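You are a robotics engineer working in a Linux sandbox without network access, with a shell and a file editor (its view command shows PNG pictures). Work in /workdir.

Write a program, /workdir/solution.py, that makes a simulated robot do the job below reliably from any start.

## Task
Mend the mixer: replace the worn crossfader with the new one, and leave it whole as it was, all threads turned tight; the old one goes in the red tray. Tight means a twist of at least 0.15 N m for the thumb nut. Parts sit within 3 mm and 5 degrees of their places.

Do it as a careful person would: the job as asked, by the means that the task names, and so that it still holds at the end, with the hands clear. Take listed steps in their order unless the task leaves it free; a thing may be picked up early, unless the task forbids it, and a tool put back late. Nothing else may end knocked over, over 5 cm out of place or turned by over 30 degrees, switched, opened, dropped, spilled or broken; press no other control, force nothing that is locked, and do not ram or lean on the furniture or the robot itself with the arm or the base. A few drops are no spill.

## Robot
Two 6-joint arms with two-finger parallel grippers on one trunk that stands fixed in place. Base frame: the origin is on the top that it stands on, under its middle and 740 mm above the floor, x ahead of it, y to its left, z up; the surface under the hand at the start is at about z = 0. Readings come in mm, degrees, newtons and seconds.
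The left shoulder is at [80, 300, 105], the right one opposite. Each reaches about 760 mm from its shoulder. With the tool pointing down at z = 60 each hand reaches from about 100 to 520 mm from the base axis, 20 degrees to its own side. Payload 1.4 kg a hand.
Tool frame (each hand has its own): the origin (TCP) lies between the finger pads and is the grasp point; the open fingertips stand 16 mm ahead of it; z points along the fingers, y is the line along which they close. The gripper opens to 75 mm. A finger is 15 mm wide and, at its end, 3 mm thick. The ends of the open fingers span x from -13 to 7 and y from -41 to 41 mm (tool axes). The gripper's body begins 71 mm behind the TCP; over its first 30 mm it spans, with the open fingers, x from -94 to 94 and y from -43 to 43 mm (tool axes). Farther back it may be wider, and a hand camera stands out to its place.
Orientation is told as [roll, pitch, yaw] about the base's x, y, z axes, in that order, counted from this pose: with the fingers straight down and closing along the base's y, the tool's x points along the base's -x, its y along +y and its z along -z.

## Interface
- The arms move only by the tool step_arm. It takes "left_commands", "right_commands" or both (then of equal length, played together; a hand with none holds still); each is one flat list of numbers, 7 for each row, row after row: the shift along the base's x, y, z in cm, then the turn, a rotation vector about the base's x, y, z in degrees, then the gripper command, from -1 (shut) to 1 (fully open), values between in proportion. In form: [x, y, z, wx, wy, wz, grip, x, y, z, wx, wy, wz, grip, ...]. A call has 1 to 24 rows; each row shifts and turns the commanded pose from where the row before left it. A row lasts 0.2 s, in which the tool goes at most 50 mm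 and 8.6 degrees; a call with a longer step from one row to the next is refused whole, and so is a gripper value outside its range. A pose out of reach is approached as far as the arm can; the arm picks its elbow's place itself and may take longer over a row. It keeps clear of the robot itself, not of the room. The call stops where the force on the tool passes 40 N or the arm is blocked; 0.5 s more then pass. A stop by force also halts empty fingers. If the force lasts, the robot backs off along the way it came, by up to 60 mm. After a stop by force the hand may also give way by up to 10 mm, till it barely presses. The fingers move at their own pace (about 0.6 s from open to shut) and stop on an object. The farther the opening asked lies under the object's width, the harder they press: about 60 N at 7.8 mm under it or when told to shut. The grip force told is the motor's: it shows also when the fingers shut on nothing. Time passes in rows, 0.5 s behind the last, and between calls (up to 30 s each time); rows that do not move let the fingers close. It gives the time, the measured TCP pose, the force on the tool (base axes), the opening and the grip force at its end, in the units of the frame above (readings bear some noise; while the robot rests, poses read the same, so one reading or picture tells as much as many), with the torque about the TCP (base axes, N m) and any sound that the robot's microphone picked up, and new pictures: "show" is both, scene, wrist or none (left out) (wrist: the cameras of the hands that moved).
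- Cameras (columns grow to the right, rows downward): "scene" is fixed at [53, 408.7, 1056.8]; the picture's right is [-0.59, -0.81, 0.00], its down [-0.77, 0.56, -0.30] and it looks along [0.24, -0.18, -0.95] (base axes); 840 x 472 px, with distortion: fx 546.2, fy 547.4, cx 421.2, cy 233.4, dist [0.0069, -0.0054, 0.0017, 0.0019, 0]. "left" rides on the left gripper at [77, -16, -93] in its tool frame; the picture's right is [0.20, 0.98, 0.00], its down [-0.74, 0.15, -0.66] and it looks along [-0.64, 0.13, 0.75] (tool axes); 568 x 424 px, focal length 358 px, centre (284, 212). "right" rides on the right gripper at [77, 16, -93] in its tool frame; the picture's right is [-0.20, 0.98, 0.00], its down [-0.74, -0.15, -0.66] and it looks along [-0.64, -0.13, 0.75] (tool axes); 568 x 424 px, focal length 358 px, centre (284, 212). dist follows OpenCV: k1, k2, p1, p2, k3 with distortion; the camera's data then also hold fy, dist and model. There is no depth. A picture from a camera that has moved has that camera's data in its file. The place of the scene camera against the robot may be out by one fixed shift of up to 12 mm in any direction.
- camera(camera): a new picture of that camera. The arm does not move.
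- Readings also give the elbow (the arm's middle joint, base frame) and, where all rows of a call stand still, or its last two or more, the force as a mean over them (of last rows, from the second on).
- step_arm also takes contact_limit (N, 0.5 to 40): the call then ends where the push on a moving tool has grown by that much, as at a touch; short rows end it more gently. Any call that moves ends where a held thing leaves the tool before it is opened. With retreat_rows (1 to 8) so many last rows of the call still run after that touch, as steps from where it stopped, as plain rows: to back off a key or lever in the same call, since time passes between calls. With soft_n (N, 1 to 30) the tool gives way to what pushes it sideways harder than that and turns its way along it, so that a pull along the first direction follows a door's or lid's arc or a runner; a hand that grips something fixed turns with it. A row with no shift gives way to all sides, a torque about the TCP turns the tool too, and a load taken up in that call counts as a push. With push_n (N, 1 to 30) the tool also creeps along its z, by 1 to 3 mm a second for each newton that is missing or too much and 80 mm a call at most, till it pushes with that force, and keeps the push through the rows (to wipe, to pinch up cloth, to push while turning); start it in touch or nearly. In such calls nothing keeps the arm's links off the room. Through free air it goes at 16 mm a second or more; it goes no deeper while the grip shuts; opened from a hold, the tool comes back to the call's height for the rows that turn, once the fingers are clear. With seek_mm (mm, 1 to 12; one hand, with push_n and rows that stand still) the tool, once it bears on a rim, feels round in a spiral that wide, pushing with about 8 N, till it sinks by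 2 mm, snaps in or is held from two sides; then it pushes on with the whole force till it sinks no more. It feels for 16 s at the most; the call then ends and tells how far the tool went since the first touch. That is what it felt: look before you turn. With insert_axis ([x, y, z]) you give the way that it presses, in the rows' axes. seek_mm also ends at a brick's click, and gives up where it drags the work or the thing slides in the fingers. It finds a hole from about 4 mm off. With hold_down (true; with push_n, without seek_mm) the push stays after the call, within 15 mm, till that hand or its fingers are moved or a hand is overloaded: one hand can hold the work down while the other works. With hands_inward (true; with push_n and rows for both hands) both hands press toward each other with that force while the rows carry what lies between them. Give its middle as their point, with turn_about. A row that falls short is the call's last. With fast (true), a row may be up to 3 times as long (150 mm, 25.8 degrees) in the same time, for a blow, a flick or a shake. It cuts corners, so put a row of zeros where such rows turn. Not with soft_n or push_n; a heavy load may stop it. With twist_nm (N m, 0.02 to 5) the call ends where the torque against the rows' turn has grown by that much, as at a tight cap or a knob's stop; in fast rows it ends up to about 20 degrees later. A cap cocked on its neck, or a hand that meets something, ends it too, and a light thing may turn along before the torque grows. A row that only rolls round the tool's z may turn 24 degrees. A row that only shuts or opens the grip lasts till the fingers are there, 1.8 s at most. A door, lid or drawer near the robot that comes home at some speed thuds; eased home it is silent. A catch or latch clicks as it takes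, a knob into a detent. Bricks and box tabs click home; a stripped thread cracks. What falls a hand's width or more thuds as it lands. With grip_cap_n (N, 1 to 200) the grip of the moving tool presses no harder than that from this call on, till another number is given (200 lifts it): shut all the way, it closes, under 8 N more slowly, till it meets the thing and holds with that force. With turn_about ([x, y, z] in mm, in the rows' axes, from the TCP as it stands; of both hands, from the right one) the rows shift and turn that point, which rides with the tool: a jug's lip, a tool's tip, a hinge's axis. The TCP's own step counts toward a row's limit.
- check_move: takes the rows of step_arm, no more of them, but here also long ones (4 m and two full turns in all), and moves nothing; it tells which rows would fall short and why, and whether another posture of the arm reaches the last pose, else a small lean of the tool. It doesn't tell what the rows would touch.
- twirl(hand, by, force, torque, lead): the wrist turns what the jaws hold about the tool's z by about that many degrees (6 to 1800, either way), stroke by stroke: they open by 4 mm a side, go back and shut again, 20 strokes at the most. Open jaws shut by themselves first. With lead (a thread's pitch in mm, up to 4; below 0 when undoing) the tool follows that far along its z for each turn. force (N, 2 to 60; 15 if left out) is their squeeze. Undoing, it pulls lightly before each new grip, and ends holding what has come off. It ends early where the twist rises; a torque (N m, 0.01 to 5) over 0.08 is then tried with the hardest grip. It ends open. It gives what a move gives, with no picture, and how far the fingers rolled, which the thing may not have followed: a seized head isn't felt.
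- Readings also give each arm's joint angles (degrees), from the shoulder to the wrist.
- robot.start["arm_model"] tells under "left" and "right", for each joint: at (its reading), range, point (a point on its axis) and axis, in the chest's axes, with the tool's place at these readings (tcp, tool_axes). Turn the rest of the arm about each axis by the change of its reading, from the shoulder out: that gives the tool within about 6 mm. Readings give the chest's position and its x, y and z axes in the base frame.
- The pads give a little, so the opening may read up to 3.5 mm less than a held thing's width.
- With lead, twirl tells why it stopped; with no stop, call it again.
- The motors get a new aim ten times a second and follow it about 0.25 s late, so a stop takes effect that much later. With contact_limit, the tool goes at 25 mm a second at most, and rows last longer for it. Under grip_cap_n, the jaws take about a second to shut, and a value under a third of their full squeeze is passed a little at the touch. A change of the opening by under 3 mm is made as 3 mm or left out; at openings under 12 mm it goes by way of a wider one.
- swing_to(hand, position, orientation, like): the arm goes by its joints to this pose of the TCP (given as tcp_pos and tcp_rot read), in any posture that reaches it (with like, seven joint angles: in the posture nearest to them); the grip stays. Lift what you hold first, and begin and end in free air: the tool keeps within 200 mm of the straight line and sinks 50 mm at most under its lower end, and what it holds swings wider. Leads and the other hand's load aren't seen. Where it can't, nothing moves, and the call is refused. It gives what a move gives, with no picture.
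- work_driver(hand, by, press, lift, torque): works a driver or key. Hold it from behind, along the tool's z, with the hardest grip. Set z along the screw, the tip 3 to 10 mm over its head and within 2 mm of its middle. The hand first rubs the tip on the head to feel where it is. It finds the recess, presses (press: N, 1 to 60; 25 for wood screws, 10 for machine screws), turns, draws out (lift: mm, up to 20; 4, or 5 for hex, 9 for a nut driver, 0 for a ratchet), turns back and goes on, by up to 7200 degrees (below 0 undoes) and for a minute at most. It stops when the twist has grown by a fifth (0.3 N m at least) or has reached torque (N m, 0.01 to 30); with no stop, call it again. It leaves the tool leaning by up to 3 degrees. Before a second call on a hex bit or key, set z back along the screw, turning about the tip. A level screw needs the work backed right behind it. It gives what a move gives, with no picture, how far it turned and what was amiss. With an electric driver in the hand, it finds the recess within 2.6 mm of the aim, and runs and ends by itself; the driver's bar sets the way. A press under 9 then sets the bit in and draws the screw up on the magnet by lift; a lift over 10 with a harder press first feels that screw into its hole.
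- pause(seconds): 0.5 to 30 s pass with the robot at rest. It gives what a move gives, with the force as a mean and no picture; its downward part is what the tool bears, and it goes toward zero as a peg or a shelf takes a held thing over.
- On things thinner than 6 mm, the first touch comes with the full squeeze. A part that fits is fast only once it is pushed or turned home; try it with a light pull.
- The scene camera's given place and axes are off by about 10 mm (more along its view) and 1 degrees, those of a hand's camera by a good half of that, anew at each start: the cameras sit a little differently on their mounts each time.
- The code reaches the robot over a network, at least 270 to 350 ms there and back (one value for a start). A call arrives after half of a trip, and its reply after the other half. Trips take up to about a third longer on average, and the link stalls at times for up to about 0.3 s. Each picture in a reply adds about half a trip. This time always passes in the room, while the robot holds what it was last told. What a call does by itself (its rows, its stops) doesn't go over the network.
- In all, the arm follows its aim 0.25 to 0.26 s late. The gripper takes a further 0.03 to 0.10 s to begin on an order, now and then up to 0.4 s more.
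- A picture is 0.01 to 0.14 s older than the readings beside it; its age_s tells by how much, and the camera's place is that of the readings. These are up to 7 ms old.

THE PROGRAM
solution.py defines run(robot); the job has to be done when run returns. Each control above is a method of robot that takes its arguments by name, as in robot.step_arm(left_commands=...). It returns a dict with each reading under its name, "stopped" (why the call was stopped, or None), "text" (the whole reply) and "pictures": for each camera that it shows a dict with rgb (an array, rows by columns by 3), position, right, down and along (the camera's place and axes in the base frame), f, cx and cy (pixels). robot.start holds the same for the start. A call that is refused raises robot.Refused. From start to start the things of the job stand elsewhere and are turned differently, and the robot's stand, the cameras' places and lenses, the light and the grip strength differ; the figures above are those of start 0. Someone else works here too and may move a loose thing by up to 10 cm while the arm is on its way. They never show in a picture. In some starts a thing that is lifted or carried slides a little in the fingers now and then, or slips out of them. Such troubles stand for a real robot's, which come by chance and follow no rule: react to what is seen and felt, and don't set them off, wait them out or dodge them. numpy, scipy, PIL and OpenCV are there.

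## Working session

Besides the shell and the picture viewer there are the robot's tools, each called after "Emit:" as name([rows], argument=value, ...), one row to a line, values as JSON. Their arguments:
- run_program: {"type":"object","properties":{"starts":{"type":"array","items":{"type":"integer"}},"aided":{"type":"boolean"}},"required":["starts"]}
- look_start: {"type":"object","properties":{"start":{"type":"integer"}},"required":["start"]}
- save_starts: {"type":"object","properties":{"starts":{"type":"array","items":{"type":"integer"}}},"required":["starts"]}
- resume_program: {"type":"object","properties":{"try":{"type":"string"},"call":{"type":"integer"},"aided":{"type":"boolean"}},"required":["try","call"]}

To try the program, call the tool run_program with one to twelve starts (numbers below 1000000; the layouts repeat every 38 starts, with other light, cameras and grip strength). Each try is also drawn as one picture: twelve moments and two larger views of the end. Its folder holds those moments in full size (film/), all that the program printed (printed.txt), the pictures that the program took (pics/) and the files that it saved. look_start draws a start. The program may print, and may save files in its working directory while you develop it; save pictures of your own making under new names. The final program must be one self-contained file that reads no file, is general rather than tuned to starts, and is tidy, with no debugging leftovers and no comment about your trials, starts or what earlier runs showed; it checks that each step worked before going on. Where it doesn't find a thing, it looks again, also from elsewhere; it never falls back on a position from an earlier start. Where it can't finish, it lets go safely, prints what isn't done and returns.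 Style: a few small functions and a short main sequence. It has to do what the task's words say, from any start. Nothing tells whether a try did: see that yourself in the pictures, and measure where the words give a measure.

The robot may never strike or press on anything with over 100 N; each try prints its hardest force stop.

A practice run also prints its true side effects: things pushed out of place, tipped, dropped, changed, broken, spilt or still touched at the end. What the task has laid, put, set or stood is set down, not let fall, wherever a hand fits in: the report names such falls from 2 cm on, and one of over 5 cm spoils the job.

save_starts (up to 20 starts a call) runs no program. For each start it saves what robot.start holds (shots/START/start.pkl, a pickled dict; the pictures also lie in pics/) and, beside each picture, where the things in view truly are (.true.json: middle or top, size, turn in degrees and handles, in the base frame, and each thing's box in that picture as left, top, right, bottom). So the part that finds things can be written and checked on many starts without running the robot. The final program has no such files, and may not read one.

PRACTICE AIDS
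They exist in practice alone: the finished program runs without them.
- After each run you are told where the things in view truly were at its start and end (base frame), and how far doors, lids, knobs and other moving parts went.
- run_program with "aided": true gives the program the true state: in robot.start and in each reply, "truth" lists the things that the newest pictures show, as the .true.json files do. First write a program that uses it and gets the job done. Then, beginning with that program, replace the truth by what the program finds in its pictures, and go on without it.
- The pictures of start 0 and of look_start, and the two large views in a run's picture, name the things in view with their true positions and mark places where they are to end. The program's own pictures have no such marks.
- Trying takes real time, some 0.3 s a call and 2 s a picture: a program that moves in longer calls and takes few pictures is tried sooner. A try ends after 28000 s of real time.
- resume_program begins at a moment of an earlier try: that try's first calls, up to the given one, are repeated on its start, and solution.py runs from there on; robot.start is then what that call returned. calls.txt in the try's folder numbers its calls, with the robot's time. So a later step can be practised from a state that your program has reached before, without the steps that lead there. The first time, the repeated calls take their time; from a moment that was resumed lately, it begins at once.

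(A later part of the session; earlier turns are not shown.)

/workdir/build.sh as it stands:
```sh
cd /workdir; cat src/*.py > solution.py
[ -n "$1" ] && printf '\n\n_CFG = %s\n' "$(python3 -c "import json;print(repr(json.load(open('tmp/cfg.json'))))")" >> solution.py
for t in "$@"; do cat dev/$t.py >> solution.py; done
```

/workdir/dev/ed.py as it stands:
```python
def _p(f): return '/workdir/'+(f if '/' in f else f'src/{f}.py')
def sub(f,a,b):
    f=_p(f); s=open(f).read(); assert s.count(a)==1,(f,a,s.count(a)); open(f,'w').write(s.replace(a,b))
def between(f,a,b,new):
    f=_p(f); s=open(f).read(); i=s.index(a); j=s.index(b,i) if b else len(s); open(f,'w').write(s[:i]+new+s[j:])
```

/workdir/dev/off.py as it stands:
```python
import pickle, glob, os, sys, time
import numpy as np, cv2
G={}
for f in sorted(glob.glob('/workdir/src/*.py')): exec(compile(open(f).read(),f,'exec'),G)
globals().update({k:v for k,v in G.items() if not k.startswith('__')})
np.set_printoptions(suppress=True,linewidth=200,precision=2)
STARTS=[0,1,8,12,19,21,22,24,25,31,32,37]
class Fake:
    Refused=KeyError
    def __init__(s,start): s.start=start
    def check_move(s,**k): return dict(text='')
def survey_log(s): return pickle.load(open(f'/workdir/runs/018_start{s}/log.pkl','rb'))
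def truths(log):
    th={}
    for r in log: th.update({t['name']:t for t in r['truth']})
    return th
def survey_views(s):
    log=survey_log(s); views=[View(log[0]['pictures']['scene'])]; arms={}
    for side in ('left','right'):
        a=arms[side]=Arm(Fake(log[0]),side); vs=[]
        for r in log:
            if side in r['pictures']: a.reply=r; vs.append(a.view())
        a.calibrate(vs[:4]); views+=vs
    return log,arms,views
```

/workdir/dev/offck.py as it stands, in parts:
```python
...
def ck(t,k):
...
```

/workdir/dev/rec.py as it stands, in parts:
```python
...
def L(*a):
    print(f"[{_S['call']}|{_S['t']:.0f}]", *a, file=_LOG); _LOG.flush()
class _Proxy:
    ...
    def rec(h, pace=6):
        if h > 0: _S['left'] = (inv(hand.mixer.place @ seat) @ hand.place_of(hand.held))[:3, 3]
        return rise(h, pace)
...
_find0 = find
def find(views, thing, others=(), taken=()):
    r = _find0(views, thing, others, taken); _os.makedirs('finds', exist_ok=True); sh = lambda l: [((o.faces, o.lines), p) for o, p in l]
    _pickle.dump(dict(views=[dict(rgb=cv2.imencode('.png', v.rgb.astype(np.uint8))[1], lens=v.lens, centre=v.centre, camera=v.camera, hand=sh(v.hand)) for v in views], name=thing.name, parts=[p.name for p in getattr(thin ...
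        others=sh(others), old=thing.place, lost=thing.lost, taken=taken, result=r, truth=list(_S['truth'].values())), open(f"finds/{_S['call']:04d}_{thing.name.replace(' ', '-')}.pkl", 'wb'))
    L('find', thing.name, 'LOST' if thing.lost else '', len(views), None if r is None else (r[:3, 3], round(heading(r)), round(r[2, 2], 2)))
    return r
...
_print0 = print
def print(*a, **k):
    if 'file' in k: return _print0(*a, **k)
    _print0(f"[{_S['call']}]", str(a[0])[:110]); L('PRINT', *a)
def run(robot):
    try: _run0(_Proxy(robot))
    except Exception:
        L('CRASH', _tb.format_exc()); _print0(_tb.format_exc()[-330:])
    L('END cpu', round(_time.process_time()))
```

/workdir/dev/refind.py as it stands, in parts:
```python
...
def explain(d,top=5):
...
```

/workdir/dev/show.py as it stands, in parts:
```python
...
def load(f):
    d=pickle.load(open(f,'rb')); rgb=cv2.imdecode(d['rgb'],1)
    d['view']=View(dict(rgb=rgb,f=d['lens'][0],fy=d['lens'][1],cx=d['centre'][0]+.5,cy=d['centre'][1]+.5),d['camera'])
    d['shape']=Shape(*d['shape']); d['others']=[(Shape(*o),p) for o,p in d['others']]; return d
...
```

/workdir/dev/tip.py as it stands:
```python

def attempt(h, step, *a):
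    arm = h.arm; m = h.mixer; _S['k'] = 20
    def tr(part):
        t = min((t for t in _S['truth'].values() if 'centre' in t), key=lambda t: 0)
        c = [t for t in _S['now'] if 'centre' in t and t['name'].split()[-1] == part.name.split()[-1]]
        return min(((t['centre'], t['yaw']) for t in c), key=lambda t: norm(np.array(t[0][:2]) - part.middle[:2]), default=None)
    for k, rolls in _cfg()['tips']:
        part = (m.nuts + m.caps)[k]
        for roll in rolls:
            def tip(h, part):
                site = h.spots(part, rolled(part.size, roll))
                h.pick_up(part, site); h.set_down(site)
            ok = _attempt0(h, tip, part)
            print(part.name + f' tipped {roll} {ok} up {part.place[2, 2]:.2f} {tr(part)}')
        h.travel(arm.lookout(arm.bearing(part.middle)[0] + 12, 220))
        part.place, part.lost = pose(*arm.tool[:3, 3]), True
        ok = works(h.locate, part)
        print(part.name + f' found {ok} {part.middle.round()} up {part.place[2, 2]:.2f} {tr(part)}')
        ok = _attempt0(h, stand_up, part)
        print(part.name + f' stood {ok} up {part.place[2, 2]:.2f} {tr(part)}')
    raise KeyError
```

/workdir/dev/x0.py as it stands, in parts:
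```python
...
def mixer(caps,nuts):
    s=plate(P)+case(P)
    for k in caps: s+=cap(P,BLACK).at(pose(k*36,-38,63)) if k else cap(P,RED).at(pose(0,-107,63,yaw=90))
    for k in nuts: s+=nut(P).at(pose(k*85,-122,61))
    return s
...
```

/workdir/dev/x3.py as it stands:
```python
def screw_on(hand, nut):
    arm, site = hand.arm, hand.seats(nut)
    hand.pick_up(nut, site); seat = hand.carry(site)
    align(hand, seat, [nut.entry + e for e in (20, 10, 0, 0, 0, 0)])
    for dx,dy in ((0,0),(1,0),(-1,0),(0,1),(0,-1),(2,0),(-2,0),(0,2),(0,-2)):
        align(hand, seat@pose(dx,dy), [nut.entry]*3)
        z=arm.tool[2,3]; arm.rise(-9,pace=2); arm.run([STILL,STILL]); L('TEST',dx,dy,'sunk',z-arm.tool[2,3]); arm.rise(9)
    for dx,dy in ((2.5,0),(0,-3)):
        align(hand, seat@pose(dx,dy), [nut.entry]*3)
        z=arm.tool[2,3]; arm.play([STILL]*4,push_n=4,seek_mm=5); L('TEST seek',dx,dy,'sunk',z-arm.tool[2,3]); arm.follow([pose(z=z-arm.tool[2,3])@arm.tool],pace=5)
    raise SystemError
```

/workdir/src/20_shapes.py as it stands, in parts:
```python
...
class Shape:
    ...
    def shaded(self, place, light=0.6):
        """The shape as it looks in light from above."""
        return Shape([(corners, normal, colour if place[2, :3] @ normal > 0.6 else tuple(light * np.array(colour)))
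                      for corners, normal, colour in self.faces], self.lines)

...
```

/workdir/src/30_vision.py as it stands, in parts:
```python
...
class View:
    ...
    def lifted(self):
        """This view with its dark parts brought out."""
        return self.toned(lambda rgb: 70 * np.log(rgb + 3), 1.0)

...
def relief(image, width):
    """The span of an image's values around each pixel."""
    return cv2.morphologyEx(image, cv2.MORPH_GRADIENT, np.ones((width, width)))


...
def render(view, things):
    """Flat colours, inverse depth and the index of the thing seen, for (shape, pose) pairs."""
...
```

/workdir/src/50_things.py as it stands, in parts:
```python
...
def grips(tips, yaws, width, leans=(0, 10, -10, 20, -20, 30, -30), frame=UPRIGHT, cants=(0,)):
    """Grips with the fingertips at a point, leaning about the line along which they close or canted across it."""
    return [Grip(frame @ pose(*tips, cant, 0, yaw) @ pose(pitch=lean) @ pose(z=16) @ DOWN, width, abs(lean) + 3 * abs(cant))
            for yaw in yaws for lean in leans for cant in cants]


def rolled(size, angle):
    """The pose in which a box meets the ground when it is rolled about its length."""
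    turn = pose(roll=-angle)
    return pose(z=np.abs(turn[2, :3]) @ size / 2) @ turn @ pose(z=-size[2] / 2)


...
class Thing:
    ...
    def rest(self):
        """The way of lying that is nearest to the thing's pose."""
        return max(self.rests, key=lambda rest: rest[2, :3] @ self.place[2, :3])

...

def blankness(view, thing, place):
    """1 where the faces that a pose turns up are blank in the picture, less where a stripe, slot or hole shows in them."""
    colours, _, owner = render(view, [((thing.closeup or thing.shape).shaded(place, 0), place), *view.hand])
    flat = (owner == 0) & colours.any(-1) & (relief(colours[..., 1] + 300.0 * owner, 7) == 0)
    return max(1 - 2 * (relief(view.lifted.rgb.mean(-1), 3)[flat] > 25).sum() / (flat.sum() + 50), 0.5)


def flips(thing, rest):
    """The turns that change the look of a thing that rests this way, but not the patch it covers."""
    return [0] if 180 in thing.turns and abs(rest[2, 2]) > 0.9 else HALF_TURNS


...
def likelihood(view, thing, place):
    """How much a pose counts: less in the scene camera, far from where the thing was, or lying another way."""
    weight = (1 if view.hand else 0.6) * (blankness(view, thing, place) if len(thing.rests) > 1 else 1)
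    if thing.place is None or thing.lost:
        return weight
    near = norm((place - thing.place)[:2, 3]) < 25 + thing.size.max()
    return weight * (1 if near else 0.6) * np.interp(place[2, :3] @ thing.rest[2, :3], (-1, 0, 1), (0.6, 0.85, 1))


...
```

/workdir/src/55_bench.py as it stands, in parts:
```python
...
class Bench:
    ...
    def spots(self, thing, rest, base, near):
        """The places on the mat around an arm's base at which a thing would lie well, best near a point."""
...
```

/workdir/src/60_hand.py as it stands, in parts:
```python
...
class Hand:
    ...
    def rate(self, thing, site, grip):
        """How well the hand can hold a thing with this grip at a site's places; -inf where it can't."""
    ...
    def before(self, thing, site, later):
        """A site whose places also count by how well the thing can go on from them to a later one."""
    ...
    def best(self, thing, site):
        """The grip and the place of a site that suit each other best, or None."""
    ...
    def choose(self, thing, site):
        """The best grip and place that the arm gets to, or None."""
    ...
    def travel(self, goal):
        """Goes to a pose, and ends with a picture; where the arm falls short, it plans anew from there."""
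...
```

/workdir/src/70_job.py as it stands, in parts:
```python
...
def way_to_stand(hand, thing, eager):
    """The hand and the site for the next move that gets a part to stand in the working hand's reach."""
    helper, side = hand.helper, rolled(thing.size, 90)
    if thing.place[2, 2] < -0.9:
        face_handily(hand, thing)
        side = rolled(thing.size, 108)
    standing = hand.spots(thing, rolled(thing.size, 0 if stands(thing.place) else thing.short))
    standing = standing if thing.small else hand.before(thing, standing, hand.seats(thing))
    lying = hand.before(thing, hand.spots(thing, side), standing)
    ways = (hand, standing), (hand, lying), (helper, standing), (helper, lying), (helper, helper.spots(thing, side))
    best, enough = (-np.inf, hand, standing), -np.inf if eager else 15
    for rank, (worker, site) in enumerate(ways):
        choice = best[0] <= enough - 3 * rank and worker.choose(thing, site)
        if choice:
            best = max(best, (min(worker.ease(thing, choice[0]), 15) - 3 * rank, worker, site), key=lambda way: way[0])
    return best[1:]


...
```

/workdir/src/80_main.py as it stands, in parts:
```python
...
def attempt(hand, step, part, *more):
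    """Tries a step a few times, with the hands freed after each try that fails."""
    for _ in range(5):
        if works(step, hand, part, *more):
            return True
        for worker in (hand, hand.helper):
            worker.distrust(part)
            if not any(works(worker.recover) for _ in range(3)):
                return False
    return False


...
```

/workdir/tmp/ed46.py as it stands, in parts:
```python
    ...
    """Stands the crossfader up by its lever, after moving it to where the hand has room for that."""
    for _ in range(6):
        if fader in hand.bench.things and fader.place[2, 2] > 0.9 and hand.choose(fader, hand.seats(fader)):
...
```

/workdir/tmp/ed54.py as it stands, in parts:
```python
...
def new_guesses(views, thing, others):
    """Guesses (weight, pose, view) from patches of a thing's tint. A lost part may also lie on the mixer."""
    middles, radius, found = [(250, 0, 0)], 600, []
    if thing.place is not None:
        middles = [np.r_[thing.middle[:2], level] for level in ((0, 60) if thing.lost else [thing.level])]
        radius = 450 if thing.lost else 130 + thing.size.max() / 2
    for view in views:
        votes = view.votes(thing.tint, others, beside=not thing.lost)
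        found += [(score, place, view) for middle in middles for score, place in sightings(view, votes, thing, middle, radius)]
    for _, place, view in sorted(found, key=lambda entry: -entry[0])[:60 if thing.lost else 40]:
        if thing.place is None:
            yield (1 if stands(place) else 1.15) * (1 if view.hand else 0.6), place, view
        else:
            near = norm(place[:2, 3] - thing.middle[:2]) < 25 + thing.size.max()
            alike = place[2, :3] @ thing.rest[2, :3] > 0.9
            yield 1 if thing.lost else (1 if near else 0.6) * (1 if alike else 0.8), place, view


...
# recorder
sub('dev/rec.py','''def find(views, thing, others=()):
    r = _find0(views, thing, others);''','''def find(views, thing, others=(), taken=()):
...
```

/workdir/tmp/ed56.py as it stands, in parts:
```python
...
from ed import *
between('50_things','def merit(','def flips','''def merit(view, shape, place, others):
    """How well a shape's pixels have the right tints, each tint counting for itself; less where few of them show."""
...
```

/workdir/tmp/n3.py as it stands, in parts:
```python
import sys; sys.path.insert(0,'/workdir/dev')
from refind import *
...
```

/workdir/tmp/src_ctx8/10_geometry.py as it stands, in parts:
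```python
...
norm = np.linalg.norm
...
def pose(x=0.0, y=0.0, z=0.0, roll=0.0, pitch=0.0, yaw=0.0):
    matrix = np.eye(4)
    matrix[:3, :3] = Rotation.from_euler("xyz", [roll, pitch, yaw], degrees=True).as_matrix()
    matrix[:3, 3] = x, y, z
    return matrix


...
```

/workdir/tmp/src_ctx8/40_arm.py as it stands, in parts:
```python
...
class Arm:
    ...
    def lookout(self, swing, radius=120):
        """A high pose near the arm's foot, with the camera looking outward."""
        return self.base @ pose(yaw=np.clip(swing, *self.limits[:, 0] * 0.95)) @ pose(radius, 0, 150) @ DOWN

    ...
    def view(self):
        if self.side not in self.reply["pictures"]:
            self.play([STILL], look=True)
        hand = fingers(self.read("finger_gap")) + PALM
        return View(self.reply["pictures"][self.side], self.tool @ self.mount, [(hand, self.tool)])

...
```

```bash
cd /workdir; cat > tmp/ed57.py <<'E'
import sys; sys.path.insert(0,'/workdir/dev')
from ed import *
between('50_things','def blankness','def flips','''def blankness(view, thing, place):
    """1 where a thing's faces are blank in the picture, less where a stripe, slot or hole shows that the pose does not explain."""
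    colours, _, owner = render(view, [((thing.closeup or thing.shape).shaded(place), place), *view.hand])
    flat = (owner == 0) & (relief(colours[..., 1] + 300.0 * owner, 7) == 0)
    return max(1 - 3 * (relief(view.lifted.rgb.mean(-1), 3)[flat] > 25).sum() / (flat.sum() + 50), 0.5)


''')
between('50_things','    if thing.place is None or thing.lost:\n        return weight','def find(','''    if thing.place is None:
        return weight
    near = thing.lost or norm((place - thing.place)[:2, 3]) < 25 + thing.size.max()
    return weight * (1 if near else 0.6) * (1 - (0.1 if thing.lost else 0.18) * (1 - place[:3, 2] @ thing.place[:3, 2]))


''')
sub('70_job','''        choice = best[0] <= enough - 3 * rank and worker.choose(thing, site)
        if choice:
''','''        if best[0] > enough - 3 * rank or not worker.best(thing, site):
            continue
        worker.helper.rest()
        choice = worker.choose(thing, site)
        if choice:
''')
sub('80_main','for _ in range(5):','for _ in range(6):')
sub('dev/rec.py','''    _print0(f"[{_S['call']}]", str(a[0])[:110]); L('PRINT', *a)''','''    if a[0] != _S.get('said'): _print0(f"[{_S['call']}]", str(a[0])[:110])
    _S['said'] = a[0]; L('PRINT', *a)''')
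sub('dev/tip.py','''        for roll in rolls:
''','''        part.grips = part.grips + grips((0, 0, 5), (90, 270), 23.4, (36, -36))
        for roll in rolls:
''')
sub('dev/tip.py','''                site = h.spots(part, rolled(part.size, roll))
''','''                site = h.spots(part, rolled(part.size, roll))
                if roll == 72: site = h.before(part, site, h.spots(part, rolled(part.size, 162)))
''')
sub('dev/tip.py','''        h.travel(arm.lookout(arm.b''','''        part.grips = part.grips[:-4]
        h.travel(arm.lookout(arm.b''')
sub('dev/tip.py','    raise KeyError','    raise SystemError')
sub('dev/rec.py','    except Exception:\n        L(\'CRASH\'','    except SystemError: pass\n    except Exception:\n        L(\'CRASH\'')
E
python3 tmp/ed57.py; export OMP_NUM_THREADS=1; (python3 tmp/n3.py cap,worn > tmp/r1.txt 2>&1 &) ; python3 tmp/n3.py nut,new > tmp/r2.txt 2>&1; sleep 10; cat tmp/r1.txt tmp/r2.txt | cut -c1-150
python3 - <<'E'
import json
c=json.load(open('/workdir/tmp/cfg.json')); c['tips']=[[0,[72,162]],[2,[72,162]],[1,[58]],[4,[72]]]
json.dump(c,open('/workdir/tmp/cfg.json','w'))
E
sh build.sh rec tip
```

```text
cap up 40 median 0.405 good [0.28 0.35 0.46] 1.05(-1.0)15:576 1.03(-1.0)15:098 1.02(-1.0)7:078 0.71(-0.0)4:639 0.68(-1.0)4:129 0.61(-1.0)5:102 0.52(-1
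red cap up 22 median 0.43 good [0.46 0.51 0.66] 0.53(-1.0)15:147 0.52(-1.0)7:128 0.51(-1.0)10:181 0.49(-1.0)3:155 0.49(-1.0)11:145 0.46(-1.0)9:143 0.4
worn crossfader up 10 median 0.0 good [0.37 0.48 0.65] 0.58(-0.0)3:330 0.47(0.0)11:324 0.43(-0.0)5:328 0.42(-0.0)9:340 0.0(-0.0)7:294 0.0(-0.0)4:337 0
new crossfader lying 33 median 0.51 good [0.4  0.63 0.77] 0.79(1.0)21:050 0.7(1.0)10:072 0.69(1.0)21:025 0.67(1.0)10:042 0.66(1.0)21:043 0.66(1.0)15:0
new crossfader up 25 median 0.56 good [0.4  0.59 0.68] 0.75(-0.0)10:092 0.72(0.0)5:074 0.72(-0.0)4:359 0.7(-0.0)10:099 0.67(-0.0)3:077 0.67(-0.0)21:06
nut up 40 median 0.575 good [0.26 0.32 0.51] 1.24(-1.0)7:248 0.83(-1.0)21:535 0.79(-1.0)15:403 0.78(0.0)15:207 0.72(-1.0)21:290 0.7(-1.0)11:489 0.68(-
```

Emit:
resume_program(try="033_start5", call=273, aided=true)

```text
start 5: the program ran to its end; ended at 1543 s after 107 calls; force stops 0; side effects: none; picture: runs/037_start5/film.png
truly, at the start (base frame, mm): scratch mixer middle [310.0, 202.0, 38.0], turned -144.0 degrees; face plate middle [265.0, 263.0, 69.0], turned -144.0 degrees; new crossfader middle [150.0, 78.0, 10.0], turned -45.0 degrees; thumb nut middle [306.0, 351.0, 69.0], turned -144.0 degrees; black fader cap middle [316.0, 254.0, 72.0], turned -144.0 degrees; thumb nut middle [169.0, 251.0, 69.0], turned -144.0 degrees; black fader cap middle [258.0, 212.0, 72.0], turned -144.0 degrees; red fader cap middle [246.0, 289.0, 72.0], turned -144.0 degrees; worn crossfader middle [246.0, 289.0, 54.0], turned -144.0 degrees; scrap tray top [549.0, 308.0, 4.0], turned -140.0 degrees; cable tie tub middle [460.0, -346.0, 56.0], turned -135.0 degrees; jack packet middle [368.0, -424.0, 20.0], turned -128.0 degrees; red tray middle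 [549.0, 308.0, 13.0], turned -140.0 degrees; contact cleaner tin middle [283.0, -509.0, 70.0], turned -135.0 degrees; leaflet middle [835.0, 298.0, 133.0], turned -125.0 degrees
truly, at the end (base frame, mm): scratch mixer middle [310.0, 202.0, 38.0], turned -144.0 degrees; face plate middle [265.0, 263.0, 69.0], turned -144.0 degrees; new crossfader middle [170.0, -34.0, 19.0], turned 0.0 degrees; thumb nut middle [226.0, 33.0, 8.0], turned -170.0 degrees; black fader cap middle [262.0, 431.0, 9.0], turned -60.0 degrees; thumb nut middle [425.0, 11.0, 8.0], turned 162.0 degrees; black fader cap middle [265.0, -68.0, 9.0], turned -77.0 degrees; red fader cap middle [343.0, -31.0, 9.0], turned -60.0 degrees; worn crossfader middle [246.0, 288.0, 54.0], turned -144.0 degrees; scrap tray top [549.0, 308.0, 4.0], turned -140.0 degrees; contact cleaner tin middle [283.0, -509.0, 70.0], turned -135.0 degrees; jack packet middle [368.0, -424.0, 20.0], turned -128.0 degrees; cable tie tub middle [460.0, -346.0, 56.0], turned -135.0 degrees
[273] Trouble: there is no way to move the left nut.
[285] left nut tipped 72 False up 1.00 ([226.0, 33.0, 8.0], -170.0)
[285] Trouble: there is no way to move the left nut.
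[297] left nut tipped 162 False up 1.00 ([226.0, 33.0, 8.0], -170.0)
[300] left nut found True [668. 144.  91.] up 1.00 ([425.0, 11.0, 8.0], 162.0)
[300] Trouble: there is no way to move the left nut.
[312] left nut stood False up 1.00 ([425.0, 11.0, 8.0], 162.0)
[312] Trouble: there is no way to move the left cap.
[324] left cap tipped 72 False up 1.00 ([262.0, 431.0, 9.0], -60.0)
[324] Trouble: there is no way to move the left cap.
[336] left cap tipped 162 False up 1.00 ([262.0, 431.0, 9.0], -60.0)
[339] left cap found True [262. 451.  -0.] up 1.00 ([262.0, 431.0, 9.0], -60.0)
[341] left cap stood True up 1.00 ([262.0, 431.0, 9.0], -60.0)
[341] Trouble: there is no way to move the right nut.
[353] right nut tipped 58 False up 1.00 ([425.0, 11.0, 8.0], 162.0)
[356] right nut found True [232.  28.   9.] up 1.00 ([226.0, 33.0, 8.0], -170.0)
[358] right nut stood True up 1.00 ([226.0, 33.0, 8.0], -170.0)
[358] Trouble: there is no way to move the red cap.
[370] red cap tipped 72 False up 1.00 ([343.0, -31.0, 9.0], -60.0)
[378] red cap found True [371. -73.   4.] up 1.00 ([343.0, -31.0, 9.0], -60.0)
[380] red cap stood True up 1.00 ([343.0, -31.0, 9.0], -60.0)
```

```bash
cd /workdir; cat > tmp/t1.py <<'E'
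import sys; sys.path.insert(0,'dev')
from offck import *
h,he,tray,f=ck('033_start5',6)
for part in (h.mixer.caps[0],h.mixer.nuts[0]):
    for roll in (18,72,90,108,162,180):
        t=time.time(); site=h.spots(part,rolled(part.size,roll)); out=[]
        for g in part.side_grips:
            r=h.rate(part,site,g); 
            if np.isfinite(r).any(): out.append(f"{np.degrees(np.arctan2(g.pose[1,2],-g.pose[2,2]))%360:.0f}:{np.isfinite(r).mean():.2f}")
        print(part.name,roll,len(site.places),' '.join(out),'%.1fs'%(time.time()-t))
E
python3 tmp/t1.py;  python3 dev/refind.py 037_start5:300 | cut -c1-120
```

```text
left cap 18 9702 54:0.32 54:0.28 4.0s
left cap 72 9388 90:0.45 72:0.55 108:0.32 54:0.40 90:0.41 108:0.29 72:0.55 54:0.45 7.4s
left cap 90 9772 90:0.54 72:0.40 108:0.44 54:0.29 126:0.32 90:0.54 108:0.40 72:0.44 126:0.29 54:0.32 7.7s
left cap 108 9388 90:0.41 72:0.29 108:0.55 126:0.45 90:0.45 108:0.55 72:0.32 126:0.40 144:0.33 144:0.29 8.5s
left cap 162 9702 126:0.28 126:0.32 180:0.44 162:0.54 198:0.32 144:0.40 180:0.40 198:0.28 162:0.54 144:0.45 9.4s
left cap 180 10092 180:0.53 162:0.40 198:0.43 144:0.28 216:0.31 180:0.53 198:0.40 162:0.43 216:0.28 144:0.31 9.8s
left nut 18 8446 46:0.39 28:0.49 10:0.48 46:0.33 28:0.47 10:0.51 54:0.34 54:0.29 8.9s
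left nut 72 9016 46:0.35 64:0.50 82:0.49 46:0.41 64:0.50 82:0.46 90:0.45 72:0.54 108:0.33 54:0.39 90:0.40 108:0.28 72:0.54 54:0.45 12.8s
left nut 90 9508 64:0.34 82:0.49 64:0.41 82:0.49 90:0.53 72:0.39 108:0.44 54:0.27 126:0.31 90:0.53 108:0.39 72:0.44 126:0.27 54:0.31 12.0s
left nut 108 9016 64:0.23 82:0.35 64:0.30 82:0.42 90:0.40 72:0.28 108:0.54 126:0.45 90:0.45 108:0.54 72:0.33 126:0.39 144:0.34 144:0.28 8.7s
left nut 162 8446 126:0.29 126:0.34 180:0.46 162:0.55 198:0.33 144:0.40 180:0.40 198:0.28 162:0.55 144:0.46 6.9s
left nut 180 8996 180:0.54 162:0.40 198:0.45 144:0.27 216:0.32 180:0.54 198:0.40 162:0.45 216:0.27 144:0.32 9.3s
/workdir/runs/037_start5/finds/0300_left-nut.pkl old (array([204.9, 134.5, 151.9]), 0)
54 trials
  v0 [824. 108.   9.] 132 -> [832. 129.  36.] 132 up0.69 s0.42
  v0 [656. 145.  60.] 78 -> [668. 144.  83.] 78 up1.00 s0.41
  v0 [656. 145.  60.] 168 -> [668. 144.  83.] 168 up1.00 s0.41
  v0 [830. 107.  12.] 132 -> [848. 134.  39.] 131 up0.00 s0.40
  v0 [205. 134. 152.] 0 -> [202. 134. 163.] 0 up1.00 s0.00
```

View /workdir/tmp/o.png

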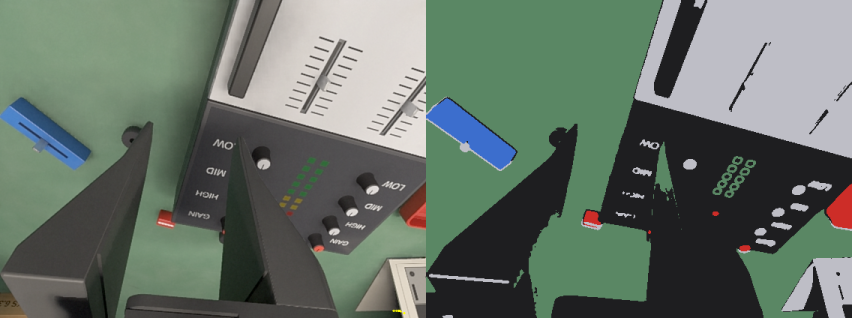

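```bash
cd /workdir && ls && wc -l src/*
```

```text
build.sh
dev
log.txt
pics
runs
shots
solution.py
src
start0
tmp
   74 src/10_geometry.py
  141 src/20_shapes.py
  269 src/30_vision.py
  166 src/40_arm.py
  281 src/50_things.py
   73 src/55_bench.py
  370 src/60_hand.py
  241 src/70_job.py
  111 src/80_main.py
 1726 total
```

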